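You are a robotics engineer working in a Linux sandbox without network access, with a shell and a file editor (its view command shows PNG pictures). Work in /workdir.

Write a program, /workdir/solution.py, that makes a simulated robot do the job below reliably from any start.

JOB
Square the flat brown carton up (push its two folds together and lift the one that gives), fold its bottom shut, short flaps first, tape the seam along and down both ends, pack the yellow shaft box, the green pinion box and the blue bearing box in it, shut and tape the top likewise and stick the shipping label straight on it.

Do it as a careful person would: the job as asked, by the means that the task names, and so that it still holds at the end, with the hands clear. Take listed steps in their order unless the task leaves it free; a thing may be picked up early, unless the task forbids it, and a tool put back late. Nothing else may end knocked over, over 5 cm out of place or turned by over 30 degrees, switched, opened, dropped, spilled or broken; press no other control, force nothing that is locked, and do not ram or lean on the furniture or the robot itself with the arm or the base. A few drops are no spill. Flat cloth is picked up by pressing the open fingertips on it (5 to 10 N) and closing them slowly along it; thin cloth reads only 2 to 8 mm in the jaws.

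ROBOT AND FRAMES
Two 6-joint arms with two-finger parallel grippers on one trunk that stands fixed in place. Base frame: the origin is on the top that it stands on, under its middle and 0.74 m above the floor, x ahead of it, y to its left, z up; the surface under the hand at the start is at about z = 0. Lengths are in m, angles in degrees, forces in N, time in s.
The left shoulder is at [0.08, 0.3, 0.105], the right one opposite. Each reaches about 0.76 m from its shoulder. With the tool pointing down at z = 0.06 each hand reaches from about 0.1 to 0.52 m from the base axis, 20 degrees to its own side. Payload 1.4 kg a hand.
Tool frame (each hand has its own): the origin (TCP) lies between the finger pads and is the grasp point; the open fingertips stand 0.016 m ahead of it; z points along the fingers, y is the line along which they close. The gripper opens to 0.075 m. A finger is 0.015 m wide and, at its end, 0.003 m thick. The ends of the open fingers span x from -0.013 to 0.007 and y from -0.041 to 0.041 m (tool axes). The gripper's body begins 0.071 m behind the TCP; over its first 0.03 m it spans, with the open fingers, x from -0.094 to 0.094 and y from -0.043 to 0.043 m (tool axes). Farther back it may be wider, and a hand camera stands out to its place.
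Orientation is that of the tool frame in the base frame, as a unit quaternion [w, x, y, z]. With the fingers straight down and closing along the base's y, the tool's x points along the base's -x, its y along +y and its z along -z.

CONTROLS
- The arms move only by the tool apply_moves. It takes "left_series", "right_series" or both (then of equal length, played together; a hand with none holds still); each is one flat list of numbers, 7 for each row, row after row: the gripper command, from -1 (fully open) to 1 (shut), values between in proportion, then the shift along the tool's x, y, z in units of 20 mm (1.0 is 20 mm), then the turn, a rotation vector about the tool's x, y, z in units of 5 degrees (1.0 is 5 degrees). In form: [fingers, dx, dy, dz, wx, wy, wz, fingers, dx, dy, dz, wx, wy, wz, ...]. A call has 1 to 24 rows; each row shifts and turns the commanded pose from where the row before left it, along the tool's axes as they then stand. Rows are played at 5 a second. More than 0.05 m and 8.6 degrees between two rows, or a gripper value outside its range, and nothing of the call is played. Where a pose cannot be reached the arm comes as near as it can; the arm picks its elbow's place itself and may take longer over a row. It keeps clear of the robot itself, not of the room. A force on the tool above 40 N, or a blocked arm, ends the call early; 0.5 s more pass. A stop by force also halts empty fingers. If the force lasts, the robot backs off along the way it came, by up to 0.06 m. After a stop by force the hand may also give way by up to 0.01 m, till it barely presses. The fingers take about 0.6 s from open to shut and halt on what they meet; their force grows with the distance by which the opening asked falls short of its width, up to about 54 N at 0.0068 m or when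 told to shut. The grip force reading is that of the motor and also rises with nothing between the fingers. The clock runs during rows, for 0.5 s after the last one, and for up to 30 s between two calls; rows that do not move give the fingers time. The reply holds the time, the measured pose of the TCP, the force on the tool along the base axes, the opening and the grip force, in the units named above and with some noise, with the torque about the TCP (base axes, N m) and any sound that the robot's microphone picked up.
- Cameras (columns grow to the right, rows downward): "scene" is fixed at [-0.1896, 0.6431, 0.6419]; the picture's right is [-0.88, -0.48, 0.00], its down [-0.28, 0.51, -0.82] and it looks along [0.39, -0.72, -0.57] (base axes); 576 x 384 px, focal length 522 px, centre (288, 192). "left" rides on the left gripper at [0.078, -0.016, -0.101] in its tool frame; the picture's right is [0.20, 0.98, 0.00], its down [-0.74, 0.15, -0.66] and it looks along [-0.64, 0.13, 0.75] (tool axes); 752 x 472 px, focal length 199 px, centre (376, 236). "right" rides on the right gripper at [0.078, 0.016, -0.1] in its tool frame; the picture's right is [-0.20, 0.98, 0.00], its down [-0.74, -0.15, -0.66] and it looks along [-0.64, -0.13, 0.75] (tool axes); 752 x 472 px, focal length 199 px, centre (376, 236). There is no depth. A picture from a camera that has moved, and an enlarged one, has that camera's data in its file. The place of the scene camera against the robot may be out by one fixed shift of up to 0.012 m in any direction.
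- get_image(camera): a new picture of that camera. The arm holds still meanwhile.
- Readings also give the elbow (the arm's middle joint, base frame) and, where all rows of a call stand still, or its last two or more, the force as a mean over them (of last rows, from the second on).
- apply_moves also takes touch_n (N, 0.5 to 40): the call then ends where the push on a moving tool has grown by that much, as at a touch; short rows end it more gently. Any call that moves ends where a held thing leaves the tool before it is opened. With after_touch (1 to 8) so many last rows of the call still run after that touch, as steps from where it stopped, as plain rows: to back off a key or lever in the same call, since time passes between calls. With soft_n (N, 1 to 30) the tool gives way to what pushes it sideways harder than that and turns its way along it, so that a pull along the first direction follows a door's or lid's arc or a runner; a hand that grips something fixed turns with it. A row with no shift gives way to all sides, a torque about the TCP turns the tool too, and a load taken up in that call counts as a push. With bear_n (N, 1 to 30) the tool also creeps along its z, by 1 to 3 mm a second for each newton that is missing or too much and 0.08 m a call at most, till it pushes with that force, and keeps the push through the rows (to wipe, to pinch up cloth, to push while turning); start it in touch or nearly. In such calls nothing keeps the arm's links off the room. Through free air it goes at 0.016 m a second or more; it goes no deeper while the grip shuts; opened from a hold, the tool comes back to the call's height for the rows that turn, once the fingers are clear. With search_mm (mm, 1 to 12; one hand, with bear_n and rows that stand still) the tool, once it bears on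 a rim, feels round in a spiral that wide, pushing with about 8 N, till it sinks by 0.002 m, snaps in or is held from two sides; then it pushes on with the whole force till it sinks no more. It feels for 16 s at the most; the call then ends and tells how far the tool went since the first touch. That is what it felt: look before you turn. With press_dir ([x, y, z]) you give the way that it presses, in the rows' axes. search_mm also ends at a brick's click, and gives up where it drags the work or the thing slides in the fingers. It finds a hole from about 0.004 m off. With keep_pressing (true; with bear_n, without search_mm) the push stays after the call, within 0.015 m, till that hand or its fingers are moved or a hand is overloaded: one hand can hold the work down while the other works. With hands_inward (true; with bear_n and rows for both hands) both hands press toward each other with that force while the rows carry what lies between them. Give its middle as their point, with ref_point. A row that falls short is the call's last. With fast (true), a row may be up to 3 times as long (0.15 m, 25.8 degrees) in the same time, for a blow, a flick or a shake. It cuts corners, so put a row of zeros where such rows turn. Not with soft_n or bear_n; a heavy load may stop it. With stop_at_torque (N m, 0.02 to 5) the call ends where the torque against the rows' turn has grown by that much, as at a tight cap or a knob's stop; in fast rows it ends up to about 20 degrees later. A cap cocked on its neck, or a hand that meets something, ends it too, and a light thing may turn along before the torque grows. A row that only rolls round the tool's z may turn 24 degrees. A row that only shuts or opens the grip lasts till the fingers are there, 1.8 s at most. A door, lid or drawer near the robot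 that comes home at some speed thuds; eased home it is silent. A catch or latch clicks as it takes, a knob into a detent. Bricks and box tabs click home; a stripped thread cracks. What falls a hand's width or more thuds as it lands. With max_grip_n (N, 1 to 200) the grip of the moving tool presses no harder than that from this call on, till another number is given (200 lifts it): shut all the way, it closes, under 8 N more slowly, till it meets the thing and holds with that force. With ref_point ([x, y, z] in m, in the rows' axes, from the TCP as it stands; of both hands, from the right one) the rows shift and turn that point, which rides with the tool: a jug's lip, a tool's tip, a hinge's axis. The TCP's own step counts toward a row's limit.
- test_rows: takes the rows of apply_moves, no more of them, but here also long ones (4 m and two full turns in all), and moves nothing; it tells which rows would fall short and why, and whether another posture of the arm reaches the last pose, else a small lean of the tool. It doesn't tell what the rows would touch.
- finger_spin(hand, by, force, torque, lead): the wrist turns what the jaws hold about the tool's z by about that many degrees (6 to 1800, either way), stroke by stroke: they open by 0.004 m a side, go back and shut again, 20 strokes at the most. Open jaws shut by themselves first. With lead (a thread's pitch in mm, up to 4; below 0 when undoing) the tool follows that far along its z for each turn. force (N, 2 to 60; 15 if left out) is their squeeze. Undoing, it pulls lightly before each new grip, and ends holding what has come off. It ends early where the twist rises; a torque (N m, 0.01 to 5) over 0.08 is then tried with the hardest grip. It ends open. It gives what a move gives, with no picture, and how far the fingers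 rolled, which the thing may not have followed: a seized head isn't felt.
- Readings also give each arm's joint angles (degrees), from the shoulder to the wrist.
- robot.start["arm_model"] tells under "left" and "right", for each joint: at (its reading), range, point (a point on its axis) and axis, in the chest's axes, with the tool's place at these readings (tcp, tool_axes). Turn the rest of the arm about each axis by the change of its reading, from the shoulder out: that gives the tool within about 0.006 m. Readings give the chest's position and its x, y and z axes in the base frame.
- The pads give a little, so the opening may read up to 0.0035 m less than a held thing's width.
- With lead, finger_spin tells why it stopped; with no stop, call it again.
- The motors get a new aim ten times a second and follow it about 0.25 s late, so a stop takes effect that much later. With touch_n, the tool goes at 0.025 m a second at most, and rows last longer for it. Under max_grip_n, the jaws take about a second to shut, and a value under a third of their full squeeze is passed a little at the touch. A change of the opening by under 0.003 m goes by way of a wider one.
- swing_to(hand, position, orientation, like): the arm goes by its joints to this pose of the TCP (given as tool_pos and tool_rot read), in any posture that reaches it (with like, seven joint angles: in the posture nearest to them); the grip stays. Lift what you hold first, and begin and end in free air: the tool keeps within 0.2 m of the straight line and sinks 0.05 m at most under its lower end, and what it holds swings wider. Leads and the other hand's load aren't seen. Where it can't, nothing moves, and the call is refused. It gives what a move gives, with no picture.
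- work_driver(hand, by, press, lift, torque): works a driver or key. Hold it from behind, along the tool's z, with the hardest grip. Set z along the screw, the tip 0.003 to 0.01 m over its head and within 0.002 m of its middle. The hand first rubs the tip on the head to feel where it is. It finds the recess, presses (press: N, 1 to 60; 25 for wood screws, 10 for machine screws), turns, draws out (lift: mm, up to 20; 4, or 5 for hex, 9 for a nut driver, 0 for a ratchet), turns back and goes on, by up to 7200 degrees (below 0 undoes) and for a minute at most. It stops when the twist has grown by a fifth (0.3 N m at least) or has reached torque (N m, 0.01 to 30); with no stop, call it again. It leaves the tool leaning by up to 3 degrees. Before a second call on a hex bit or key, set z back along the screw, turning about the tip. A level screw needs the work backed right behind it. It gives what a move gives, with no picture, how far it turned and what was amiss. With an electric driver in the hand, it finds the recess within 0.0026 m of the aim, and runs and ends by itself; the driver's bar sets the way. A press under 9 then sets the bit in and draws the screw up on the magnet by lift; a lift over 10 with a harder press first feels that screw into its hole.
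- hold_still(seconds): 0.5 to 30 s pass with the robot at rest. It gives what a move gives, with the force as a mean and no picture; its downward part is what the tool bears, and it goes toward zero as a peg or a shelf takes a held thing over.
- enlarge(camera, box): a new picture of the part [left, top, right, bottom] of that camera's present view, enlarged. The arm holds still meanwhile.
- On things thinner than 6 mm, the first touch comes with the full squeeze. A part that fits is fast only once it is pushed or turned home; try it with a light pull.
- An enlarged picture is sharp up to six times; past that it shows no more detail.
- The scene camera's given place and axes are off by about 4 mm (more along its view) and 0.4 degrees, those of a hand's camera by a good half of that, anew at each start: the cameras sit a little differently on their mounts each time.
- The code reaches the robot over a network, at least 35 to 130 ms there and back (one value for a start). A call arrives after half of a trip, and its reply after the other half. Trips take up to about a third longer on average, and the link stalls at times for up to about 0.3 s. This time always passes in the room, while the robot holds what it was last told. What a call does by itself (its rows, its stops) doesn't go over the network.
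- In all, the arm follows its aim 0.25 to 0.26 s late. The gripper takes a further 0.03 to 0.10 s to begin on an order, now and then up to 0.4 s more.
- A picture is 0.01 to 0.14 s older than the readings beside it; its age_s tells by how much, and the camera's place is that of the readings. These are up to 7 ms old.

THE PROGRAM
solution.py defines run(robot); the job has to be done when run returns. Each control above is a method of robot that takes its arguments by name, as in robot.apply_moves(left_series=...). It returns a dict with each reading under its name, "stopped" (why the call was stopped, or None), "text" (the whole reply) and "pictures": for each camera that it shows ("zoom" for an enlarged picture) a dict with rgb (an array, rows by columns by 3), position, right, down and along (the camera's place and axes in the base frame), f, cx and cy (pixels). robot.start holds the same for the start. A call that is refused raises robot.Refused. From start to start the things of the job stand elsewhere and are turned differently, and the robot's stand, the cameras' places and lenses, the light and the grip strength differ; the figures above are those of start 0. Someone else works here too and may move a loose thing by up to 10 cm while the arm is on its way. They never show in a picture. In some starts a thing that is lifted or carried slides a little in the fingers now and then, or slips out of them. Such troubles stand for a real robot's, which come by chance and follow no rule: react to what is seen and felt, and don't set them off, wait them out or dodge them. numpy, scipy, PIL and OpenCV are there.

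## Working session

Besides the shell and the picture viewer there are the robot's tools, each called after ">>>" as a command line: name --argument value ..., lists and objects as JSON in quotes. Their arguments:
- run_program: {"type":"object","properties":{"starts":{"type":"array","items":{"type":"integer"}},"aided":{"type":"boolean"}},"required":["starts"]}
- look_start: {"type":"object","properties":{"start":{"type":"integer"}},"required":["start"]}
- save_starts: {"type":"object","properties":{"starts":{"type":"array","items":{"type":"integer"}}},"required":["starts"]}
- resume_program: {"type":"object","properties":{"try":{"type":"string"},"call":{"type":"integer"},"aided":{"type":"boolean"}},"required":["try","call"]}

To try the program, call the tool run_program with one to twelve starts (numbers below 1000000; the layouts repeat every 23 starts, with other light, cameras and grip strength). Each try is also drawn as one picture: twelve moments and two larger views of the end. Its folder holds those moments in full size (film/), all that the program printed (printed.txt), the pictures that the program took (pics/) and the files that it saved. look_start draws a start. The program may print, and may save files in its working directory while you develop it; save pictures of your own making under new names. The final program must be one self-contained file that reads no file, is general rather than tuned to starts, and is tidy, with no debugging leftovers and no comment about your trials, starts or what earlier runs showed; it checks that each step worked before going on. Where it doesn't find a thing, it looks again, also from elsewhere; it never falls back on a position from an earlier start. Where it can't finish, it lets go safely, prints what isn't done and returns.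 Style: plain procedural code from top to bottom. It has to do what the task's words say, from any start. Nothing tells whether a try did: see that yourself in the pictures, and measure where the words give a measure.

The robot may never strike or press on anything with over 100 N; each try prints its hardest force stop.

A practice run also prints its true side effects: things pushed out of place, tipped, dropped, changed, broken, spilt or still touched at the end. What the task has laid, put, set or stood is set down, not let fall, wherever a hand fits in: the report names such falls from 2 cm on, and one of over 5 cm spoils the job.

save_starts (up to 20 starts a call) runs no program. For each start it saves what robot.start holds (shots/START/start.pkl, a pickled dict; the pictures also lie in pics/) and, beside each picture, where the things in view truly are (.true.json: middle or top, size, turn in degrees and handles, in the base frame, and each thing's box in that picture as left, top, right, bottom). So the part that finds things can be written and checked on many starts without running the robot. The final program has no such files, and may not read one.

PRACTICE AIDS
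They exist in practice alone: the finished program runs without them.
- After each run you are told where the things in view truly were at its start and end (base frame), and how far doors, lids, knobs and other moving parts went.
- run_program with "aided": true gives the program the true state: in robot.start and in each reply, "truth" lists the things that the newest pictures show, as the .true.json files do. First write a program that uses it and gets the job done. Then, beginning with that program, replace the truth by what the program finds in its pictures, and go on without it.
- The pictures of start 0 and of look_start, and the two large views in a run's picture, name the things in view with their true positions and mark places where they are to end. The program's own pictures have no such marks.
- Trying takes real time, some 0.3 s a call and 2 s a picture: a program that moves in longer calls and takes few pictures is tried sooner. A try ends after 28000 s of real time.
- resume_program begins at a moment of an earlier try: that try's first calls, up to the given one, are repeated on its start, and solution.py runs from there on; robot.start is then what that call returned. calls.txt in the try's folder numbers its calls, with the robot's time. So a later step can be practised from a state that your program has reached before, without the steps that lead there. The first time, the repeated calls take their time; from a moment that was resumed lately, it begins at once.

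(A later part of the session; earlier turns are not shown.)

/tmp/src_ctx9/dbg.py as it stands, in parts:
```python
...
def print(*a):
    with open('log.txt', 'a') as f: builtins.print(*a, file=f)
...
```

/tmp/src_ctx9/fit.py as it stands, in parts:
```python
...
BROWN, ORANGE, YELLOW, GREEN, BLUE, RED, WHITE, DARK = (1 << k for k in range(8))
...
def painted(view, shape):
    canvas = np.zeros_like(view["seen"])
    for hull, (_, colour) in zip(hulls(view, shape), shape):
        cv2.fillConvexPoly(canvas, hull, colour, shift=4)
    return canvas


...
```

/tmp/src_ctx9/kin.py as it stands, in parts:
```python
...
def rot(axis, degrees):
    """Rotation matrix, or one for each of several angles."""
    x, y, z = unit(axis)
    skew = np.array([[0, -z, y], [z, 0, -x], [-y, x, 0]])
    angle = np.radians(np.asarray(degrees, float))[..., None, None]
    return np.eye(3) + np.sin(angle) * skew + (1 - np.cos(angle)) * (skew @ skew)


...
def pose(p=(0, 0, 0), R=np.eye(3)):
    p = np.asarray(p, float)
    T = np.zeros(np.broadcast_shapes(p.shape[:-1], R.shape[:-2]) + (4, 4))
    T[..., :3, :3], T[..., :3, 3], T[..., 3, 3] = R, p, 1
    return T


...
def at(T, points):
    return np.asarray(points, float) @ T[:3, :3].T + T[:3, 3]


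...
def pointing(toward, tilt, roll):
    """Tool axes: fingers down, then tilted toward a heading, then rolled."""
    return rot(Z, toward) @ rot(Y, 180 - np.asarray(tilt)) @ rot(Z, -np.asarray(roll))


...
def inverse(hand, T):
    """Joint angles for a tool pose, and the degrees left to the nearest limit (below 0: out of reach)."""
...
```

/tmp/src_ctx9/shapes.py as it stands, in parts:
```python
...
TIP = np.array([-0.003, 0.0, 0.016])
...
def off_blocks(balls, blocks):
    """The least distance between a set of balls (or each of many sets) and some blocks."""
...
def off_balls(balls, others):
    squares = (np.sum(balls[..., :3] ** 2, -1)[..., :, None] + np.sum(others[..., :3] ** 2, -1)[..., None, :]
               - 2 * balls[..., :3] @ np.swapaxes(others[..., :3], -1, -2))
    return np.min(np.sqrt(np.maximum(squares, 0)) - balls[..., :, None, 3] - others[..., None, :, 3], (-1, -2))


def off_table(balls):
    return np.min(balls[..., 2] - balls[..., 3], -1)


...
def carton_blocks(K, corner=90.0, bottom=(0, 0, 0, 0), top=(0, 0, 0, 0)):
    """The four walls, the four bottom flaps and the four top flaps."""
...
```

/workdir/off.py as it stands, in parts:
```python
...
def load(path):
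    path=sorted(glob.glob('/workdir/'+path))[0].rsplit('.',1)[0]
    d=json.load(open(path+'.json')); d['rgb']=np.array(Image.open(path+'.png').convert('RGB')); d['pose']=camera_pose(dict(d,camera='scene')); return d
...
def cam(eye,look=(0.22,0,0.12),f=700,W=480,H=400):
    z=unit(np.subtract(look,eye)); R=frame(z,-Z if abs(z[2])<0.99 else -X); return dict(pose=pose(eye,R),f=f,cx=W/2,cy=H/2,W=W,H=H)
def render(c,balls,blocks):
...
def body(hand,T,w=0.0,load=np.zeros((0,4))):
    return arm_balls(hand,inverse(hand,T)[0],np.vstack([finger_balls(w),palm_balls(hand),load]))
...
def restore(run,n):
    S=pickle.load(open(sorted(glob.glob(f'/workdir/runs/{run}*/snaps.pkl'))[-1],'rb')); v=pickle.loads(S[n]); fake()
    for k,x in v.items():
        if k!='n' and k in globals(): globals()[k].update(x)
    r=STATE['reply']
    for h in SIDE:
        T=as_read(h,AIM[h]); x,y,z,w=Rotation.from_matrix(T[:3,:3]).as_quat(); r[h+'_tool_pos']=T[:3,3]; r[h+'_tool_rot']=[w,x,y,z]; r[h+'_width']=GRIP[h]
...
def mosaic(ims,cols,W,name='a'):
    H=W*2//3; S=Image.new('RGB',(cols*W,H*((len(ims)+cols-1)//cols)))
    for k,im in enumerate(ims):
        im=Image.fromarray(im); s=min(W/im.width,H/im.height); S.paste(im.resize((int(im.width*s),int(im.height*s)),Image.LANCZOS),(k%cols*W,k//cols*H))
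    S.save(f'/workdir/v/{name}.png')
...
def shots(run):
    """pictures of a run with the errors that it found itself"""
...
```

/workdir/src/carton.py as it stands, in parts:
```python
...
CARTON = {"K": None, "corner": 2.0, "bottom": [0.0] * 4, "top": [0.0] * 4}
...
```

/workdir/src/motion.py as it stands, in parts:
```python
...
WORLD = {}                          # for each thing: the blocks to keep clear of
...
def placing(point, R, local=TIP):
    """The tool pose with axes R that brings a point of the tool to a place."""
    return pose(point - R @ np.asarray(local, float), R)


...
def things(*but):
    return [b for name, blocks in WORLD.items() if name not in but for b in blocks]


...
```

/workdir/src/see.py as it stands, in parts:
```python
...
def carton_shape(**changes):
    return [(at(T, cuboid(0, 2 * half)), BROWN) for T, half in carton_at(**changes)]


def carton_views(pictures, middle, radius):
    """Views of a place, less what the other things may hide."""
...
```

```bash
cd /workdir && cat src/dbg.py src/dbgtail.py; cat src/shapes.py
```

```text
import time, pickle, json
np.set_printoptions(precision=4, suppress=True, linewidth=200)
T0 = time.time()
import builtins
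def print(*a):
    with open('log.txt', 'a') as f: builtins.print(*a, file=f)
SEEN = {}
def truth():
    t = {t['name'].replace('flat brown carton','c'): t for t in STATE.get('truth') or []}
    return t
_note = note
def note(reply):
    if 'truth' in reply:
        STATE['truth'] = reply['truth']; SEEN.update(truth())
    odd = [l for l in reply['text'].splitlines() if not re.match(r'(heard: (rip|snap|, )*$|clock|left_|right_|chest|stopped|stops so far|(left|right) joints allow)', l)]
    if odd: print('   TEXT', f"{reply['clock']:.0f}", ' / '.join(odd)[:300])
    return _note(reply)
REC = []
_play = play
def play(tracks, **o):
    snap(STATE['robot'].n)
    why = _play(tracks, **o)
    r = STATE['reply']
    for h in tracks: REC.append((h, r['clock'], AIM[h], tool(h), r[h+'_ft_force'], r[h+'_ft_torque'], why))
    return why
WN = ('right','front','left','back')
CT = dict(corner=2.0, bottom=[0.]*4, top=[0.]*4)
def true_carton():
    """K, corner, bottom, top from the truth"""
    t = truth()
    for n in ('left','right','back'):
        if f'c {n} wall' in t: CT['corner'] = 180 - t[f'c {n} wall']['now'] if n == 'back' else t[f'c {n} wall']['now']
    for e in ('bottom','top'):
        for k, n in enumerate(WN):
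            if f'c {n} {e} flap' in t: CT[e][k] = t[f'c {n} {e} flap']['now']
    B = carton_blocks(pose(), CT['corner'], CT['bottom'], CT['top']); a, b = [], []
    for k, n in enumerate(WN):
        w = t.get('c' if n == 'front' else f'c {n} wall')
        if w: a.append(B[k][0][:3,3]); b.append(w['centre'])
        for j, e, s in ((4,'bottom',-1),(8,'top',1)):
            w = t.get(f'c {n} {e} flap')
            if w:
                a += [B[j+k][0][:3,3], at(B[j+k][0], -s*FLAP/2*Z)]; b += [w['centre'], w['pivot']]
    if len(a) >= 4:
        a, b = np.array(a), np.array(b)
        if np.linalg.svd(a - a.mean(0))[1][1] > 0.03:
            R, rs = Rotation.align_vectors(b - b.mean(0), a - a.mean(0)); R = R.as_matrix()
            CT['K'] = pose(b.mean(0) - R @ a.mean(0), R); CT['res'] = rs; CT['fresh'] = True
            return CT
    CT['fresh'] = False
    return CT
def cs():
    c = true_carton(); t = truth()
    if not c['fresh']: return '(no carton)'
    K = c['K']; f = lambda e: ','.join(f"{c[e][k]:.0f}" + ('' if f'c {n} {e} flap' in t else '?') for k, n in enumerate(WN))
    up = K[2,:3]; k = np.argmax(np.abs(up))
    return f"K{K[:3,3].round(3)} yaw{bearing(K[:3,0] if k else K[:3,1]):.0f} up{'+' if up[k]>0 else '-'}{'xyz'[k]}~{np.degrees(np.arccos(min(1,abs(up[k])))):.0f} c{c['corner']:.0f} b[{f('bottom')}] t[{f('top')}]" + (f" RES{c['res']:.3f}" if c['res'] > 0.008 else '')
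def sh(tag, hands=('left','right'), things=True):
    r = STATE['reply']
    s = f"[{r['clock']:.0f}s/{time.time()-T0:.0f}] {tag}:"
    for h in hands:
        s += f" {h[0]}{np.round(at(tool(h),TIP),3)} e{np.round(lag(h)*1000).astype(int)} {gap(tool(h),AIM[h])[1]:.0f}d F{np.round(force(h)).astype(int)}" + (f" w{opening(h):.4f}" if abs(opening(h)-GRIP[h])>0.001 else '')
    print(re.sub(r' +', ' ', s + (' | ' + cs() if things and truth() else '')).replace('[ ','['))
def zoom(p, size=0.5):
    sc = STATE.get('scene0')
    if sc is None:
        sc = STATE['robot'].start['pictures'].get('scene')
        sc = dict(sc, pose=camera_pose(dict(sc,camera='scene'))) if sc else take('scene')
        STATE['scene0'] = sc
    u, v = project(sc, p); w = size / 2 * sc['f'] / np.linalg.norm(sc['pose'][:3,3] - p); w = min(w, 288); h = w * 2 / 3
    u = np.clip(u, w, 576 - w); v = np.clip(v, h, 384 - h)
    return take('scene', [u - w, v - h, u + w, v + h])
def tp(p, head=0, tilt=0, roll=0):
    return pose(p, pointing(head, tilt, roll))
def chk(hand, Ts):
    for T in np.reshape(Ts, (-1,4,4)):
        q, m = inverse(hand, T)
        if m < 1: print('UNREACHABLE', hand, T[:3,3], q.round(0), round(m,1))
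    return Ts
KNOWN=('yellow shaft box','green pinion box','blue bearing box','label feeder','leaflet','shipping label')
def others():
    for n,t in truth().items():
        if n not in KNOWN and n != 'red tape gun' and not n.startswith('c ') and n!='c': print('      ',{k:v for k,v in t.items() if k not in ('size','foot_top_z') or 'gun' not in n})
    r=STATE['reply']; e={k: v for k, v in r.items() if k not in ('truth','text','pictures','clock','stopped') and not k.startswith(('left','right','chest','stop'))}
    if e: print('      ',e)
def true_world():
    for n, t in SEEN.items():
        if n != 'c' and not n.startswith('c ') and 'size' in t and 'centre' in t: WORLD[n] = [block(pose(t['centre'], rot(Z, t['yaw'])), t['size'])]
    c = true_carton()
    if 'K' in c: WORLD['carton'] = carton_blocks(c['K'], c['corner'], c['bottom'], c['top'])
    return c
L, R = ['left'], ['right']
def sync():
    c = true_world()
    if not c['fresh']: take('scene'); c = true_world()
    set_carton(K=c['K'], corner=c['corner'], bottom=list(c['bottom']), top=list(c['top'])); return c['K']
def pic(size=0.7): zoom(CARTON['K'][:3,3]+0.05*Z,size)
def wait(t): note(STATE['robot'].hold_still(seconds=t))
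def gunlog(step):
    h=STATE['taper']; S=seam_frame(); G=inv(S)@tool(h)@inv(STATE['gun hold']); t=truth().get('red tape gun'); c=true_carton()
    print(re.sub(r' +',' ',f"#{STATE['robot'].n} d{((G[:3,3]-(step[0],0,step[1]))*1000).round()} a{np.degrees(np.arctan2(-G[2,0],-G[0,0])):.0f} err{t and (1000*(at(inv(S),t['centre'])-at(G,(-.1415,.0505,0)))).round()} K{(at(inv(S),c['K'][:3,3])[:2]*1000).round()} {wrap(bearing(c['K'][:3,0])-bearing(S[:3,0]),180):.0f} {STATE['reply'].get('heard','')}".replace('. ',' ').replace('.]',']').replace('[ ','[')))
PICS = []
_take = take
def take(camera, box=None):
    p = _take(camera, box); r = STATE['reply']
    c = true_carton() if STATE.get('truth') else {}
    PICS.append(dict({k: v for k, v in p.items() if np.size(v) < 50}, n=getattr(STATE['robot'], 'n', 0), tag=STATE.get('tag'), box=box, truth=truth(), carton=pickle.loads(pickle.dumps(c)),
                     reply={k: v for k, v in r.items() if k not in ('pictures', 'truth', 'text')}))
    return p
def true_pose(name, T=None):
    t = (T or SEEN).get({GUN: 'red tape gun'}.get(name, name))
    if not t: return None
    P = pose(t['centre'], rot(Z, t['yaw'] + 90 * (name == LABEL)))
    return P @ pose([0.1415, -0.0505, 0]) if name == GUN else P
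def dbg_thing(name, T, alike, pictures):
    U = true_pose(name); c = (-0.18, 0.03, 0) if name == GUN else (0, 0, 0)
    print('   saw', name, pictures[0]['camera'] if len(pictures) == 1 else len(pictures), T[:2, 3].round(3), f'{alike:.2f}', *(() if U is None else ('err', ((at(T, c) - at(U, c))[:2] * 1000).round().astype(int), round(wrap(bearing(T[:3, 0]) - bearing(U[:3, 0])), 1))))
def lab(tag):
    t=truth().get('shipping label'); S=seam_frame()
    print('   label',tag,t and ((1000*at(inv(S),t['centre'])).round(), round(wrap(t['yaw']-bearing(S[:3,0]),90)), t['tilt'], t['foot_top_z']),STATE['reply'].get('heard',''), round(opening(STATE['taper']),4))
def dbg_carton(alike, found):
    c = STATE.get('true carton') or (true_carton() if STATE.get('truth') else {}); s = f"   carton {alike:.2f} c{found['corner']:.0f}"
    if c.get('fresh'): s += f" err {((found['K'][:3,3]-c['K'][:3,3])*1000).round().astype(int)} {np.degrees(rotvec(found['K'][:3,:3]@c['K'][:3,:3].T)).round().astype(int)} c{found['corner']-c['corner']:.1f}"
    else: s += f" {found['K'][:3,3].round(3)} {bearing(found['K'][:3,0]):.0f}"
    print(s)

_run = run
SNAPS = {}
def snap(n):
    keep = {k: v for k, v in STATE.items() if k not in ('robot', 'reply', 'why', 'scene0', 'truth')}
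    if 'scene' in keep: keep['scene'] = {k: v for k, v in keep['scene'].items() if np.size(v) < 50}
    SNAPS[n] = pickle.dumps({'n': n, 'STATE': keep, **{k: globals()[k] for k in ('AIM', 'TOLD', 'WEIGHT', 'GRIP', 'LOAD', 'WORLD', 'CARTON', 'PLACE', 'SEEN', 'CT', 'HOME', 'EYE', 'JOINT_ERROR', 'BASE_ERROR', 'CAMERA_ERROR', 'TINT') if k in globals()}})
class Counting:
    def __init__(s, robot, n): s.__dict__.update(robot=robot, n=n, start=robot.start, Refused=robot.Refused)
    def __getattr__(s, name):
        def call(**k):
            s.n in SNAPS or snap(s.n); reply = getattr(s.robot, name)(**k); s.n += 1
            return reply
        return call
def mark(tag): STATE['tag'] = tag; print(f"== call {STATE['robot'].n}: {tag}")
def run(robot):
    import traceback, base64, zlib
    saved = pickle.loads(zlib.decompress(base64.b64decode(SAVED))) if 'SAVED' in globals() else None
    robot = Counting(robot, saved['n'] if saved else 0)
    if saved:
        connect(robot)
        for k, v in saved.items():
            if k != 'n': globals()[k].update(v)
        if 'TOLD' not in saved: TOLD.update({h: as_read(h, AIM[h]) for h in SIDE})
    try: _run(robot)
    except Exception: print(''.join([l for l in traceback.format_exc().splitlines(True) if '^^' not in l and '~~' not in l][-9:])[-1200:])
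    snap(robot.n); mark('end')
    pickle.dump(REC, open('rec.pkl', 'wb')); pickle.dump(SNAPS, open('snaps.pkl', 'wb')); pickle.dump(PICS, open('pics.pkl', 'wb'))


# ---------------------------------------------------------------- shapes: balls for the robot, blocks for the rest

TIP = np.array([-0.003, 0.0, 0.016])
MAST = np.array([(-0.26 * z, 0, z, 0.055 if z < 0.1 else 0.03) for z in np.arange(0.02, 0.7, 0.04)])


def string_of(a, b, radius, count):
    points = np.linspace(a, b, count, axis=-2)
    return np.concatenate([points, np.full_like(points[..., :1], radius)], -1)


def finger_balls(width):
    """Balls (x, y, z, radius) that fill the fingers, in the tool's frame."""
    balls = []
    for z, back in ((0.013, -0.010), (0.003, -0.016), (-0.009, -0.024), (-0.022, -0.032), (-0.037, -0.045), (-0.056, -0.084)):
        radius = 0.0015 + 0.15 * (0.016 - z)
        front = 0.005 - radius
        for y in (width / 2 + radius, -width / 2 - radius):
            balls.append(string_of((front, y, z), (back, y, z), radius, 2 + int((front - back) / 0.022)))
    return np.vstack(balls)


def palm_balls(hand):
    """Balls that fill the gripper's body and its camera, in the tool's frame."""
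    camera = np.array([0.086, -0.017 * SIDE[hand], -0.11])
    parts = [string_of((-0.044, 0, -0.11), (-0.044, 0, -0.175), 0.032, 3),
             string_of((0, 0, -0.122), camera, 0.008, 6)[:-1], [(*camera, 0.014)]]
    return np.vstack(parts + [string_of((x, -0.032, -0.08), (x, 0.032, -0.08), 0.016, 3) for x in (-0.076, -0.044, -0.012)])


def arm_balls(hand, q, gripper):
    """The given balls of the gripper followed by the arm's, in the base frame."""
    T, (shoulder, elbow, wrist, centre) = forward(hand, q)
    across = heading(np.asarray(q, float)[..., 0] + 90)
    outward = np.cross(centre - wrist, across) / WRIST
    up = np.cross(unit(wrist - elbow), across)
    points = gripper[:, :3] @ np.swapaxes(T[..., :3, :3], -1, -2) + T[..., None, :3, 3]
    return np.concatenate([np.concatenate([points, np.broadcast_to(gripper[:, 3:], points[..., :1].shape)], -1),
                           string_of(centre + 0.035 * outward, centre + 0.066 * outward, 0.034, 2),
                           string_of(wrist, (wrist + centre) / 2 + 0.015 * outward, 0.043, 2),
                           string_of(elbow + 0.045 * up + 0.22 * (wrist - elbow), wrist, 0.036, 6),
                           string_of(elbow, elbow, 0.05, 1), string_of(elbow, shoulder, 0.038, 7)], -2)


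def foot_balls(hand):
    return string_of(arm_base(hand), arm_base(hand) - 0.07 * Z, 0.045, 2)


def block(T, size):
    return T, np.asarray(size, float) / 2


def foot_plate(hand):
    return block(pose(arm_base(hand) * (1, 1, 0)), (0.072, 0.2, 0.12))


def off_blocks(balls, blocks):
    """The least distance between a set of balls (or each of many sets) and some blocks."""
    least = np.full(balls.shape[:-2], 1.0)
    for T, half in blocks:
        beyond = np.abs((balls[..., :3] - T[:3, 3]) @ T[:3, :3]) - half
        x, y, z = beyond[..., 0], beyond[..., 1], beyond[..., 2]
        outside = np.sqrt(np.maximum(x, 0) ** 2 + np.maximum(y, 0) ** 2 + np.maximum(z, 0) ** 2)
        least = np.minimum(least, np.min(outside + np.minimum(np.maximum(np.maximum(x, y), z), 0) - balls[..., 3], -1))
    return least


def off_balls(balls, others):
    squares = (np.sum(balls[..., :3] ** 2, -1)[..., :, None] + np.sum(others[..., :3] ** 2, -1)[..., None, :]
               - 2 * balls[..., :3] @ np.swapaxes(others[..., :3], -1, -2))
    return np.min(np.sqrt(np.maximum(squares, 0)) - balls[..., :, None, 3] - others[..., None, :, 3], (-1, -2))


def off_table(balls):
    return np.min(balls[..., 2] - balls[..., 3], -1)


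# ---------------------------------------------------------------- the carton
# Its frame lies in its middle: x along the long walls, z from the bottom to the top. Walls and flaps are
# numbered round z, beginning with the short wall at +x. A flap is open at 0 degrees and shut at 90.

LENGTH, WIDTH, HEIGHT, CARD, FLAP = 0.24, 0.17, 0.102, 0.004, 0.086


def carton_walls(corner):
    """For each wall its frame (x outward, z toward the top), length and height, at a corner angle (90 is square)."""
    slant = heading(-corner) * WIDTH / 2
    walls = []
    for k, (middle, outward) in enumerate(((X * LENGTH / 2, 90 - corner), (-slant, 90), (-X * LENGTH / 2, 270 - corner), (slant, 270))):
        T = pose(middle + heading(outward) * CARD / 2, rot(Z, outward))
        walls.append((T, LENGTH, HEIGHT) if k % 2 else (T, WIDTH, HEIGHT - 2 * CARD))
    return walls


def carton_blocks(K, corner=90.0, bottom=(0, 0, 0, 0), top=(0, 0, 0, 0)):
    """The four walls, the four bottom flaps and the four top flaps."""
    walls = carton_walls(corner)
    blocks = [block(K @ T, (CARD, length, height)) for T, length, height in walls]
    for end, angles in ((-1, bottom), (1, top)):
        for (T, length, height), angle in zip(walls, angles):
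            hinge = K @ T @ pose(end * height / 2 * Z, rot(Y, -end * angle))
            blocks.append(block(hinge @ pose(end * FLAP / 2 * Z), (CARD, length - 0.006, FLAP)))
    return blocks


# ---------------------------------------------------------------- the tape gun
# Its frame lies in the roller's middle: x along the handle toward the roller, z up as it lies on the table.

ROLLER, ROLL, HUB, GUN_LEVEL = 0.012, 0.053, 0.036, 0.029
ROLL_MIDDLE, HANDLE_ROOT, HANDLE_END = np.array([[-0.1025, 0.0595, 0], [-0.1615, 0.0335, 0], [-0.295, 0.0335, 0]])
GUN_HOLD = pose((-0.1795, 0.0335, -0.007), frame(-Z, -Y))
GUN_BALLS = np.vstack([string_of(-0.017 * Z, 0.017 * Z, ROLLER, 3), string_of(HANDLE_ROOT, HANDLE_END + 0.015 * X, 0.018, 5),
                       string_of((-0.03, 0.018, 0), (-0.05, 0.035, 0), 0.024, 2),
                       [(*(ROLL_MIDDLE + 0.028 * heading(a)), 0.03) for a in range(0, 360, 60)]])


def carried(T, balls):
    return np.column_stack([at(T, balls[:, :3]), balls[:, 3]])
```

```bash
cd /workdir && grep -n -B6 -A4 "leant" runs/068_start16/log.txt | cut -c1-230 | head -60; grep -c leant runs/06[5-8]*/log.txt
```

```text
43-[193s/338] up: l[0.259 0.319 0.035] e[16 36 -13] 10d F[1 8 0] | K[0.252 0.118 0.018] yaw87 up-y~3 c3 b[-0?,0,0,0] t[0?,0,0,0]
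44-[194s/340] up: l[0.26 0.313 0.063] e[16 36 -9] 10d F[1 10 0] | K[0.253 0.115 0.032] yaw87 up-y~2 c14 b[-0?,0,0,0] t[0?,0,0,0]
45-[196s/341] up: l[0.258 0.293 0.099] e[16 30 0] 8d F[2 8 2] | K[0.252 0.104 0.051] yaw87 up-y~0 c34 b[-0?,0,0,0] t[0?,0,0,0]
46-[197s/343] up: l[0.259 0.267 0.132] e[17 26 7] 8d F[-2 8 4] | K[0.251 0.091 0.067] yaw87 up-y~0 c48 b[-0?,0,0,0] t[0?,0,0,0]
47-[198s/345] up: l[0.262 0.22 0.163] e[13 14 12] 5d F[-1 6 4] | K[0.253 0.067 0.083] yaw86 up-y~0 c67 b[-0?,0,0,0] t[0?,0,0,0]
48-[200s/348] up: l[0.259 0.172 0.177] e[7 7 11] 3d F[0 3 2] | K[0.251 0.043 0.089] yaw86 up-y~1 c85 b[-0?,0,0,0] t[0?,0,0,0]
49:   TEXT 203 the right forearm leant on something, up to 9 N
50:   TEXT 210 the right forearm leant on something, up to 7 N
51-[210s/366] 136: l[0.243 0.071 0.141] e[-2 45 12] 8d F[-2 8 7] r[0.241 -0.094 0.001] e[-3 -7 4] 2d F[2 -6 2] | K[0.246 0.008 0.081] yaw91 up-y~5 c135 b[-0?,0,1,-4] t[0?,1,2,-0]
52:   TEXT 214 the right forearm leant on something, up to 6 N
53-   carton 0.96 c92 err [1 0 0] [0 0 0] c0.9
54-[222s/392] rest: | K[0.243 0.05 0.089] yaw90 up-y~0 c92 b[0,0?,1,-1] t[-0,1?,1,-0]
55-== call 166: square the carton up
56-   pair 546 749 cost 0.69 0.94 room 0.256
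runs/065_start5/log.txt:0
runs/066_start0/log.txt:0
runs/067_start10/log.txt:0
runs/067_start11/log.txt:0
runs/067_start14/log.txt:2
runs/067_start15/log.txt:0
runs/067_start7/log.txt:0
runs/067_start9/log.txt:0
runs/068_start16/log.txt:3
runs/068_start18/log.txt:2
runs/068_start19/log.txt:0
runs/068_start20/log.txt:3
runs/068_start21/log.txt:3
runs/068_start22/log.txt:3
```

```bash
cd /workdir && cat > /tmp/a.py <<'E'
exec(open('/workdir/off.py').read())
S=pickle.load(open('/workdir/runs/068_start16/snaps.pkl','rb'))
restore('068_start16',160)
R=pickle.load(open('/workdir/runs/068_start16/rec.pkl','rb'))
last={}
for h,c,A,T,F,M,why in R:
    if c<=204: last[h]=T
    if 199<c<216: print(h,round(c),T[:3,3].round(3),inverse(h,T)[0].round())
K=pose((0.246,0.008,0.081),rot(Z,91)@rot(Y,-5)@rot(X,-90))
B=carton_blocks(K,135)
bs=[body(h,last[h]) for h in ('left','right')]
print(off_blocks(bs[1][-14:-8],B), off_balls(bs[1][-14:-8],bs[0]))
for n in WORLD: print(n, off_blocks(bs[1][-14:-8],WORLD[n]))
ims=[render(cam(e,(0.22,-0.05,0.12)),bs,B+things('carton','behind')) for e in ((1.2,0,0.2),(0.22,-0.05,1.2))]
mosaic(ims,2,600)
E
python3 /tmp/a.py
```

```text
left 200 [0.248 0.174 0.189] [-36. -28. 114.  64.  10.  31.]
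left 201 [0.242 0.139 0.191] [-43. -24. 112.  63.  11.  37.]
right 201 [ 0.231 -0.099  0.014] [ 24.  -7. 149.  15.  33. -38.]
left 203 [0.233 0.072 0.154] [-60.  -8. 106.  64.  24.  52.]
left 214 [0.237 0.185 0.237] [-40. -23.  98.  79.  17.  32.]
right 215 [ 0.23  -0.137  0.062] [ 14. -16. 143.  37.  37. -26.]
0.05611097637877795 0.200118404263394
behind 0.20158168862786002
tape gun 0.6820263305630572
shipping label 0.7043257648171001
carton 0.11587523673863637
yellow shaft box 0.1893524285980869
green pinion box 0.1548994538081354
blue bearing box 0.16348579151183493
```

View /workdir/v/a.png

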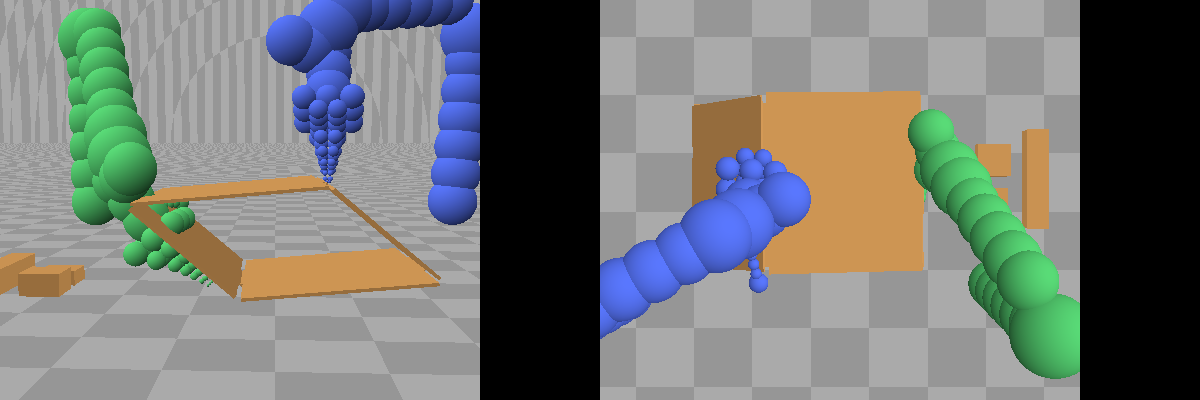

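```bash
cd /workdir && cat >> /tmp/a.py <<'E'
print([round(float(off_blocks(bs[1][i:i+1],B)),3) for i in range(-18,-8)], off_blocks(bs[1][8:-18],B))
T=last['right']
for askew in (-15,-5,5,15):
  for tilt in (40,44,48,52):
    U=placing(at(T,TIP),pointing(90+askew,tilt,-90)); b=body('right',U)
    print(askew,tilt,inverse('right',U)[0].round(),round(inverse('right',U)[1]),round(off_blocks(b[-18:-8],B),3),round(off_blocks(b[8:-18],B),3),round(off_table(b[8:]),3),round(off_blocks(b[:-3],things('carton')),3))
print(np.degrees(np.arccos(-T[2,2])))
E
python3 /tmp/a.py | tail -18; cat src/kin.py | sed -n 1,200p | grep -n "def pointing" -A8
```

```text
[-0.001, 0.005, 0.049, 0.019, 0.222, 0.189, 0.156, 0.122, 0.089, 0.056] -0.016961818068390498
-15 40 [ 26. -13. 155.   9.  29. -48.] 20 0.003 -0.017 0.012 0.077
-15 44 [ 24. -13. 158.   4.  33. -48.] 17 0.006 -0.017 0.011 0.072
-15 48 [ 21. -12. 161.  -2.  37. -48.] 14 0.012 -0.017 0.009 0.068
-15 52 [ 19. -11. 164.  -9.  41. -48.] 11 0.016 -0.01 0.008 0.062
-5 40 [ 24.  -6. 149.  15.  34. -36.] 26 -0.002 -0.017 0.012 0.086
-5 44 [ 22.  -6. 151.  11.  38. -35.] 24 0.002 -0.017 0.011 0.082
-5 48 [ 20.  -5. 154.   6.  42. -35.] 21 0.007 -0.017 0.009 0.073
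-5 52 [ 18.  -4. 156.   2.  47. -34.] 19 0.013 -0.01 0.008 0.062
5 40 [ 24.  -0. 142.  23.  38. -24.] 33 -0.008 -0.023 0.012 0.094
5 44 [ 22.   1. 144.  20.  42. -22.] 31 -0.008 -0.014 0.011 0.089
5 48 [ 19.   2. 145.  17.  46. -21.] 30 -0.004 -0.017 0.009 0.078
5 52 [ 17.   4. 147.  14.  50. -20.] 28 0.002 -0.014 0.008 0.067
15 40 [ 24.   6. 135.  31.  39. -12.] 40 -0.017 -0.029 0.012 0.097
15 44 [ 22.   7. 136.  30.  44. -10.] 39 -0.022 -0.022 0.011 0.093
15 48 [ 20.   9. 137.  28.  48.  -8.] 38 -0.019 -0.017 0.009 0.086
15 52 [ 18.  11. 137.  27.  52.  -5.] 35 -0.012 -0.018 0.008 0.074
39.556497337437975
106:def pointing(toward, tilt, roll):
107-    """Tool axes: fingers down, then tilted toward a heading, then rolled."""
108-    return rot(Z, toward) @ rot(Y, 180 - np.asarray(tilt)) @ rot(Z, -np.asarray(roll))
109-
110-
111-def grid(*values):
112-    return [v.ravel() for v in np.meshgrid(*values, indexing="ij")]
113-
114-
```

```bash
cd /workdir && awk '/pack the boxes/{f=1} f' runs/068_start18/log.txt | grep -E "bent|held|free|flap|Could|stop|carton 0" | sed -E 's/ e\[[^]]*\]//g; s/ [0-9]+d / /g' | cut -c1-210 | head -24; for r in runs/06[78]*; do awk '/pack the boxes/{f=1} f' $r/log.txt | grep -E "free:" | sed -E 's/.* t\[/t[/' | tr '\n' ' '; echo $r; done
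```

```text
[795s/1306] bent: l[0.306 0.051 0.068] F[-5 -1 9] r[0.194 -0.073 0.043] F[3 2 4] | K[0.253 -0.001 0.053] yaw-153 up+z~0 c91 b[90,90,90,90] t[153,0?,125,4]
[797s/1309] held: l[0.304 0.052 0.066] F[-1 -1 16] r[0.207 -0.059 0.148] F[1 1 0] | K[0.253 -0. 0.052] yaw-153 up+z~0 c91 b[90?,90,90,90] t[90,0,125,4]
[806s/1323] bent: l[0.304 0.052 0.066] F[-1 -1 16] r[0.268 -0.034 0.16 ] F[1 -3 5] | K[0.253 -0. 0.052] yaw-153 up+z~0 c91 b[90,90,90,90] t[90,45,125,4]
[810s/1328] free: l[0.307 0.059 0.153] F[-3 1 -2] r[0.297 -0.085 0.18 ] F[-2 1 0] | K[0.253 0.001 0.052] yaw-152 up+z~0 c91 b[90?,90,90,90] t[90,22,82,-1]
   carton 0.93 c92 err [ 1 -3  1] [0 0 5] c1.2
      flap 1 28 [ 0.  -5.5  0.5 -7.1 -8.9]
== call 489: flaps
   carton 0.93 c92 err [ 1 -3  1] [0 0 4] c1.2
      flap 1 28 [ 0.  -5.7  0.4 -6.9 -9.1]
[852s/1389] bent: l[0.236 0.027 0.108] F[-4 7 12] r[0.281 -0.023 0.118] F[3 -3 6] | K[0.311 -0.022 0.052] yaw-135 up+z~0 c91 b[90,90,90,90] t[90,78,89,14]
[854s/1392] free: l[0.219 0.063 0.172] F[0 -2 0] r[0.271 -0.045 0.165] F[-1 0 -1] | K[0.315 -0.03 0.052] yaw-140 up+z~0 c91 b[90,90,90?,90] t[90,42,85,3]
   carton 0.82 c87 err [-1  2  1] [ 0  0 -1] c-4.3
   carton 0.80 c87 err [-1  2  1] [ 0  0 -2] c-4.3
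      flap 0 88 [ 0.  -3.7  1.7  2.1  0. ]
      flap 3 50 [ 0.   8.5  5.   0.  -0.4]
== call 519: flaps
   carton 0.92 c92 err [ 1 -5  1] [0 0 4] c0.7
[899s/1457] bent: l[0.299 0.044 0.067] F[-7 -1 9] r[0.212 -0.038 0.105] F[3 -5 19] | K[0.249 -0.001 0.052] yaw-156 up+z~0 c91 b[90,90?,90,90] t[92,90,122,6]
[901s/1460] held: l[0.297 0.045 0.065] F[-1 -1 16] r[0.199 -0.067 0.154] F[2 1 -1] | K[0.248 -0.001 0.052] yaw-156 up+z~0 c91 b[90?,90,90,90] t[90,53,123,6]
[909s/1471] bent: l[0.297 0.045 0.065] F[-2 -1 16] r[0.251 -0.042 0.147] F[0 0 0] | K[0.249 -0.001 0.052] yaw-156 up+z~0 c91 b[90?,90,90,90] t[90,53,123,6]
[912s/1476] free: l[0.303 0.05 0.153] F[-4 2 -1] r[0.291 -0.092 0.179] F[-1 0 0] | K[0.249 -0. 0.052] yaw-156 up+z~0 c91 b[90?,90,90,90] t[90,52,86,0]
   carton 0.84 c92 err [-1 -1  1] [0 0 4] c0.7
   carton 0.82 c92 err [-1  0  1] [0 0 4] c0.7
      flap 1 28 [ 0.  -8.4 -1.4  9.4 10.6]
t[92,22,84,-1] t[92,48,88,51] runs/067_start10
t[89,19,86,1] t[89,50,88,52] runs/067_start11
t[87,20,87,1] t[88,48,88,48] runs/067_start14
t[91,22,88,-1] t[91,50,89,52] runs/067_start15
runs/067_start7
runs/067_start9
t[89,21,84,0] t[89,48,87,48] runs/068_start16
t[90,22,82,-1] t[90,42,85,3] t[90,52,86,0] t[90,52,86,3] t[90,53,86,-0] t[90,53,86,3] t[90,53,87,-0] t[90,53,87,2] t[90,53,87,-2] t[90,53,87,1] t[90,53,87,-2] t[90,53,87,2] runs/068_start18
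t[92,22,88,0] t[92,49,89,52] runs/068_start19
t[88,22,88,-0] t[89,49,89,52] runs/068_start20
t[90,21,88,-2] t[90,47,89,51] runs/068_start21
t[89,20,86,1] t[89,48,88,52] runs/068_start22
```

```bash
cd /workdir && for r in runs/06[78]*; do awk '/pack the boxes/{f=1} f' $r/log.txt | grep -E "bent:" | sed -E 's/.* t\[/t[/' | tr '\n' ' '; echo $r; done; grep "   set " runs/068_start18/log.txt | tail -3;  awk '/pack the boxes/{f=1} f' runs/068_start18/log.txt | grep -E "pair|option|== call" | head -12; ls runs/068_start18/pics | awk -F_ '$1>=88' | head -30 | tr '\n' ' '
```

```text
t[155,1?,126,5] t[92,45,127,6] t[92,85,90,90] runs/067_start10
t[150,1,123,3] t[89,40,126,2] t[90,88,90,90] runs/067_start11
t[148,1,120,2] t[87,40,121,1] t[90,85,90,84] runs/067_start14
t[154,1?,126,4] t[91,43,127,4] t[91,87,90,90] runs/067_start15
runs/067_start7
runs/067_start9
t[150,1?,124,4] t[89,43,126,4] t[90,85,90,85] runs/068_start16
t[153,0?,125,4] t[90,45,125,4] t[90,78,89,14] t[92,90,122,6] t[90,53,123,6] t[90,68,88,7] t[92,90,122,4] t[90,54,122,4] t[90,73,88,10] t[102,91,122,4] t[90,55,123,4] t[90,74,88,10] t[106,91,124,3] t[90,58,125,2] t[90,84,89,9] t[107,91,123,3] t[90,59,124,2] t[90,74,88,9] runs/068_start18
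t[155,1?,126,7] t[92,44,128,7] t[92,86,90,90] runs/068_start19
t[149,1?,126,7] t[88,45,127,7] t[90,86,90,90] runs/068_start20
t[152,1?,124,5] t[90,41,125,5] t[90,84,90,90] runs/068_start21
t[150,1?,122,4] t[89,40,124,2] t[90,86,90,90] runs/068_start22
   set yellow shaft box [0.261 0.057 0.029] {'centre': [0.266, 0.057, 0.024], 'yaw': -151.0, 'tilt': 0}
   set green pinion box [0.342 0.016 0.027] {'centre': [0.349, 0.011, 0.022], 'yaw': 118.0, 'tilt': 0}
   set blue bearing box [ 0.284 -0.018  0.022] {'centre': [0.293, -0.019, 0.016], 'yaw': -61.0, 'tilt': 5}
== call 472: pack the boxes
   pair 2097 1214 cost 3.38 0.37 room 0.048
   option right 857 cost 0.18 margin 28 room 0.027
== call 489: flaps
   pair 1802 222 cost 0.78 0.19 room 0.186
   pair 1068 998 cost 0.13 0.18 room 0.032
== call 519: flaps
   pair 1721 312 cost 0.54 0.39 room 0.185
   pair 2097 2244 cost 3.38 2.24 room 0.088
   option right 864 cost 0.18 margin 28 room 0.027
== call 554: flaps
   pair 858 983 cost 0.23 0.14 room 0.037
097_right.json 097_right.png 111_right.json 111_right.png 125_scene.json 125_scene.png 140_left.json 140_left.png 141_right.json 141_right.png 142_scene.json 142_scene.png 145_scene.json 145_scene.png 176_left.json 176_left.png 177_right.json 177_right.png 178_scene.json 178_scene.png 181_scene.json 181_scene.png 190_left.json 190_left.png 191_right.json 191_right.png 192_scene.json 192_scene.png 195_scene.json 195_scene.png 
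```

```bash
cd /workdir && for r in runs/068*; do grep -E "^   carton " $r/log.txt | sed -E 's/.*carton ([0-9.]+) c[0-9]+ err \[[^]]*\] \[([^]]*)\] c(.*)/\2/' | awk '{printf "%s ", $3}'; echo $r; done; cat src/fit.py | sed -n 60,128p; grep -n "def overview" -A12 src/*.py
```

```text
0 0 0 0 3 0 2 1 0 1 1 1 1 1 1 0 0 1 0 runs/068_start16
-1 1 -2 0 -4 -3 5 4 25 -1 5 0 5 4 -4 -5 4 5 4 -1 -2 4 4 4 1 0 4 4 4 4 0 -1 4 4 3 -1 -1 4 4 4 4 -1 -2 4 4 5 3 1 -1 4 runs/068_start18
0 0 0 0 -1 -1 0 0 0 -1 1 1 1 1 1 1 2 runs/068_start19
1 -1 0 1 0 -2 -3 -3 2 -2 -2 -1 -1 -1 -2 runs/068_start20
0 1 0 1 0 3 3 0 1 -2 3 3 2 1 2 3 runs/068_start21
0 0 0 0 -1 -1 1 1 0 0 0 1 1 0 1 1 runs/068_start22
def painted(view, shape):
    canvas = np.zeros_like(view["seen"])
    for hull, (_, colour) in zip(hulls(view, shape), shape):
        cv2.fillConvexPoly(canvas, hull, colour, shift=4)
    return canvas


def edges(view):
    """Above 0 where a view shows an edge and below 0 where it is even."""
    blur = 0.6 + 0.6 / view["sharp"]
    light = cv2.GaussianBlur(np.log(np.float32(view["rgb"]) + 20), (0, 0), blur)
    step = np.hypot(*np.gradient(light, axis=(0, 1))).max(-1) * blur
    return (np.tanh(step / 0.09) - 0.45) * (view["seen"] > 0)


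def along_edges(view, shape):
    canvas = np.zeros_like(view["seen"])
    for hull in hulls(view, shape):
        cv2.fillConvexPoly(canvas, hull, 0, shift=4)
        cv2.polylines(canvas, [hull], True, 1, shift=4)
    return view["sharp"] * view["edges"][canvas > 0].sum()


def tally(views, shape):
    """How many of a shape's pixels show its colour, how many show anything, and how many it has."""
    canvases = [painted(view, shape) for view in views]
    return sum(view["sharp"] * np.array([cv2.countNonZero(part) for part in (canvas & view["colours"], canvas & view["seen"], canvas)])
               for view, canvas in zip(views, canvases))


def score(views, shape):
    return tally(views, shape) @ (2, -1, 0)


def likeness(views, shape, colour):
    """From 0 to 1: how well a shape covers what the views show of a colour, and nothing else."""
    right, seen, whole = tally(views, shape)
    left_over = sum(view["sharp"] * np.count_nonzero((view["colours"] & colour) * (painted(view, shape) == 0)) for view in views)
    return right / max(seen + 0.7 * left_over, 0.25 * whole, 1)


def climb(merit, guesses, spread, rounds=14):
    """The values near the best of some guesses that have the most merit."""
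    random, spread = np.random.default_rng(0), np.diag(np.asarray(spread, float))
    best = np.asarray(max(guesses, key=merit), float)
    for _ in range(rounds):
        steps = random.normal(size=(4 + 3 * len(best), len(best))) @ spread.T
        steps = np.vstack([steps, -steps, 0 * best])
        good = steps[np.argsort([-merit(best + step) for step in steps])[:len(steps) // 5]]
        best = best + good.mean(0)
        spread = np.linalg.cholesky(0.35 * spread @ spread.T + 0.65 * good.T @ good / len(good))
    return best


def moved(T, change):
    """A pose shifted along the table and turned on the spot."""
    return pose(T[:3, 3] + (change[0], change[1], 0), rot(Z, change[2]) @ T[:3, :3])


def placed(T, shape):
    return [(at(T, points), colour) for points, colour in shape]


def cuboid(middle, size):
    return middle + np.column_stack(grid(*[(-0.5, 0.5)] * 3)) * size


def cylinder(middle, radius, low, high):
    return np.vstack([middle + radius * heading(np.arange(0, 360, 20)) + z * Z for z in (low, high)])
src/pictures.py:76:def overview():
src/pictures.py-77-    """Pictures of the work place from both hands at rest."""
src/pictures.py-78-    for hand in SIDE:
src/pictures.py-79-        travel(hand, rest_pose(hand))
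src/pictures.py-80-    return [take(hand) for hand in SIDE]
src/pictures.py-81-
src/pictures.py-82-
src/pictures.py-83-def look(hand, eye, target):
src/pictures.py-84-    """Take a hand's camera near a place and picture a target from there, clear of the fingers."""
src/pictures.py-85-    toward, tilt, roll, k = grid(np.arange(0, 360, 20), np.arange(0, 91, 15), np.arange(-120, 121, 30), range(5))
src/pictures.py-86-    easy = arm_base(hand) + 0.2 * heading(bearing(target - arm_base(hand))) + 0.22 * Z
src/pictures.py-87-    eyes = eye + np.outer((0, 0.15, 0.35, 0.6, 1), easy - eye)[k]
src/pictures.py-88-    options = placing(eyes, pointing(toward, tilt, roll), EYE[hand][:3, 3])
```

```bash
cd /workdir && sed -n 1,60p src/fit.py; cat src/calibrate.py; grep -E "calib|error" runs/068_start18/log.txt | head
```

```text
# ---------------------------------------------------------------- matching shapes to pictures
# A shape is a list of convex parts, each with its colour; they are painted one over the other.

BROWN, ORANGE, YELLOW, GREEN, BLUE, RED, WHITE, DARK = (1 << k for k in range(8))
# For each colour: its range of hues, and its least strength where it is darker and where it is lighter than the table.
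HUES = {BROWN: (-67, -45, 0.23, 0.23), ORANGE: (-70, -45, 0.66, 0.66), YELLOW: (-98, -72, 0.55, 0.12),
        GREEN: (-162, -122, 0.33, 0.12), BLUE: (100, 145, 0.33, 0.45), RED: (-28, 8, 0.45, 0.3)}
TINT = {}       # for each camera: how it shows the grey table


def pixel_grid(shape):
    return np.stack(np.meshgrid(np.arange(shape[1]), np.arange(shape[0])), -1)


def learn_tints(pictures):
    samples = {camera: [] for camera in CAMERA_ERROR}
    for p in pictures:
        rgb, spot = p["rgb"] + 1.0, on_level(p, pixel_grid(p["rgb"].shape), 0)
        table = np.all(np.abs(spot - 0.17 * X) < (0.17, 0.38, 0.01), -1) & ~p["robot"] & (rgb.min(-1) > np.maximum(50, 0.68 * rgb.max(-1)))
        samples[p["camera"]].append(rgb[table] / rgb[table][:, 1:2])
    TINT.update({camera: np.median(np.vstack(found), 0) for camera, found in samples.items()})


def colours(picture, rgb, seen):
    """For each pixel the sum of the colours that it may be called."""
    rgb = (cv2.GaussianBlur(np.float32(rgb), (0, 0), 0.7) + 1) / np.float32(TINT[picture["camera"]])
    u, v = np.log(rgb[..., 0] / rgb[..., 1]), np.log(rgb[..., 2] / rgb[..., 1])
    hue, strength, light = np.degrees(np.arctan2(v, u)), np.hypot(u, v), rgb.max(-1)
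    grey = seen & (strength < 0.2)
    level = np.percentile(light[grey], 60) if grey.any() else 128
    masks = {colour: (hue > low) & (hue < high) & (strength > np.interp(light / level, (0.9, 1.2), least)) & (light > 25)
             for colour, (low, high, *least) in HUES.items()}
    masks.update({WHITE: grey & (light > min(1.2 * level, 245)), DARK: (strength < 0.3) & (light < 0.62 * level)})
    return np.uint8(sum(colour * (mask & seen) for colour, mask in masks.items()))


def sampled(picture, points):
    """What a picture shows at a grid of places: the picture's part, where it shows any, and the colours."""
    uv = np.float32(np.clip(project(picture, points), -9, 9000))
    seen = cv2.remap(np.uint8(~picture["robot"]), uv, None, cv2.INTER_NEAREST) > 0
    rgb = cv2.remap(picture["rgb"], uv, None, cv2.INTER_LINEAR, borderMode=cv2.BORDER_REPLICATE)
    return {"rgb": rgb, "seen": np.uint8(255 * seen), "colours": colours(picture, rgb, seen)}


def view_of(picture, middle, radius, size=260):
    """The picture as if the camera had looked straight at a place."""
    eye = picture["pose"][:3, 3]
    f = size / 2 / np.tan(np.arcsin(min(0.8, radius / np.linalg.norm(middle - eye))))
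    view = {"pose": pose(eye, frame(middle - eye, picture["pose"][:3, 1])), "f": f, "cx": size / 2, "cy": size / 2}
    return {**view, **sampled(picture, eye + rays(view, pixel_grid((size, size)))), "sharp": min(1.0, picture["f"] / f)}


def hulls(view, shape):
    pixels = np.int32(16 * project(view, np.vstack([points for points, _ in shape])).clip(-2000, 2000))
    return [cv2.convexHull(corners) for corners in np.split(pixels, np.cumsum([len(points) for points, _ in shape])[:-1])]


def painted(view, shape):


# ---------------------------------------------------------------- finding the arms' own errors
# The motors read a few degrees off. Marks in the room that show in two pictures from one hand
# tell how its camera has truly moved, and thereby these errors.

JOINT_DOUBT = np.array([0.25, 0.25, 0.25, 3.0, 1.3, 1.6])


def landmarks(picture):
    """Directions and descriptors of marks, found where the wide picture is redrawn true to angles."""
    u, v = np.meshgrid(np.arange(-420, 420) / 700, np.arange(-340, 340) / 700)
    depth = np.maximum(1 - u * u - v * v, 0.01) / 2 / picture["f"]
    columns, rows = np.float32(u / depth + picture["cx"] - 0.5), np.float32(v / depth + picture["cy"] - 0.5)
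    grey = cv2.remap(cv2.cvtColor(picture["rgb"], cv2.COLOR_RGB2GRAY), columns, rows, cv2.INTER_CUBIC)
    usable = cv2.erode(cv2.remap(np.uint8(~picture["robot"]), columns, rows, cv2.INTER_NEAREST), np.ones((9, 9)))
    points, descriptors = cv2.SIFT_create(1500, contrastThreshold=0.015).detectAndCompute(grey, usable)
    uv = (np.reshape([p.pt for p in points], (-1, 2)) - (420.25, 340.25)) / 700
    return unit(np.column_stack([2 * uv, 1 - np.sum(uv ** 2, 1)])), np.float32(unit(np.sqrt(descriptors))) if points else None


def shared_marks(pictures):
    """For marks that show in two pictures: the numbers of these, and the directions in either."""
    marks, found = [landmarks(p) for p in pictures], []
    for i, j in zip(*np.triu_indices(len(pictures), 1)):
        if min(len(marks[i][0]), len(marks[j][0])) > 20:
            unlike = 1 - marks[i][1] @ marks[j][1].T
            partner, (best, second) = unlike.argmin(1), np.partition(unlike, 1, axis=1)[:, :2].T
            sure = np.flatnonzero((best < np.minimum(0.05, 0.55 * second)) & (unlike.argmin(0)[partner] == range(len(partner))))
            found += [(i, j, marks[i][0][k], marks[j][0][partner[k]]) for k in sure if len(sure) >= 20]
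    if len(found) < 300:
        raise Trouble("the hand cameras see too little of the room")
    return [np.array(column) for column in zip(*found)]


def set_errors(hand, errors):
    """The motors' zero is such that the tool's place is read rightly in the posture in which the robot starts."""
    JOINT_ERROR[hand], BASE_ERROR[hand] = errors, np.zeros(3)
    BASE_ERROR[hand] = HOME[hand][:3, 3] - as_true(hand, HOME[hand])[:3, 3]
    AIM[hand] = as_true(hand, TOLD[hand])


def solve_errors(pictures):
    """Find the errors with which the two rays to each mark meet."""
    i, j, first, second = shared_marks(pictures)

    def misses(x):
        for hand, part in zip(SIDE, x.reshape(2, -1)):
            set_errors(hand, part[:6] * JOINT_DOUBT)
            CAMERA_ERROR[hand] = pose(0.002 * part[6:9], turned_by(0.004 * part[9:]))
        eyes = np.array([camera_pose(p) for p in pictures])
        across = unit(eyes[i, :3, 3] - eyes[j, :3, 3])
        a, b = np.einsum("nij,nj->ni", eyes[i, :3, :3], first), np.einsum("nij,nj->ni", eyes[j, :3, :3], second)
        return np.sum(np.cross(a, b) * across, 1) / np.sqrt(2.001 - np.sum(a * across, 1) ** 2 - np.sum(b * across, 1) ** 2)

    x = np.zeros(24)
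    for scale in (0.04, 0.025, 0.015, 0.008, 0.004, 0.003, 0.002, 0.002):
        now = misses(x)
        weights = 0.3 / scale / (1 + (now / scale) ** 2)
        slopes = np.array([(misses(x + 0.01 * e) - now) * 100 * weights for e in np.eye(24)])
        x = x - np.linalg.solve(slopes @ slopes.T + np.eye(24), slopes @ (weights * now) + x)
    print("   calibration", len(i), np.mean(np.abs(misses(x)) < 0.003).round(2), *[JOINT_ERROR[h].round(1) for h in SIDE])  # DBG
    if np.mean(np.abs(misses(x)) < 0.003) < 0.35:
        raise Trouble("the pictures of the room don't agree")


def look_round():
    """Picture the room and the table from high postures of both arms, and learn the arms' errors from that."""
    postures = [(10, -20, 85, 85, 0, 0), (55, -20, 85, 85, 0, 0), (65, -20, 80, 65, 0, 80), (25, -20, 80, 65, 0, 80),
                (10, -20, 85, 80, 40, 0), (10, -20, 85, 80, -40, 0), (-35, -20, 85, 85, 0, 0), (-35, -20, 80, 60, 0, 0),
                (-20, -20, 80, 65, 0, -80), (25, -20, 80, 65, 0, -80), rest_pose("left")]
    pictures = []
    for hand in SIDE:
        for q in postures:
            travel(hand, mirrored(hand, q))
            pictures.append(take(hand))
    solve_errors(pictures)
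    return [dict(p, pose=camera_pose(p)) for p in pictures]
   calibration 5151 0.79 [-0.1  0.1  0.  -2.7  2.1  0.2] [ 0.   0.1 -0.  -2.4  3.1  2.2]
== call 66: calibrated
```

```bash
cd /workdir && cat > /tmp/a.py <<'E'
exec(open('/workdir/off.py').read())
P=shots('068_start18')
ims=[]
I=[i for i in range(22,len(P)-2) if [p['camera'] for p in P[i:i+3]]==['left','right','scene']]
print([(i,P[i]['n']) for i in I])
for i in (I[9],I[17]):
    L,R,S=P[i:i+3]
    for k in ('WORLD','CARTON','PLACE'): globals()[k].clear(); globals()[k].update(S['snap'][k])
    c=S['carton']
    for v in carton_views([L,R,S],CARTON['K'][:3,3],0.25):
        im=cv2.resize(v['rgb'],None,fx=2,fy=2); 
        for m,col in ((v['colours']&BROWN,(255,255,0)),(painted(v,carton_shape(K=c['K'],corner=c['corner'],top=c['top'],bottom=c['bottom'])),(0,255,0)),(painted(v,carton_shape()),(255,0,0))):
            m=cv2.resize(np.uint8(m>0),None,fx=2,fy=2,interpolation=0); im[(m-cv2.erode(m,np.ones((3,3))))>0]=col
        ims.append(im[80:430])
mosaic(ims,3,500)
E
python3 /tmp/a.py
```

```text
[(28, 120), (32, 152), (36, 165), (40, 178), (44, 190), (48, 203), (52, 215), (59, 258), (63, 271), (68, 302), (72, 315), (77, 369), (82, 381), (85, 393), (89, 406), (93, 419), (108, 487), (112, 500), (118, 517), (122, 530), (128, 552), (134, 569), (138, 582), (144, 604), (147, 612), (153, 629), (157, 642), (163, 664), (169, 681), (173, 694), (177, 708), (183, 730), (189, 747), (193, 760), (199, 782), (203, 795), (209, 812), (213, 825)]
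```

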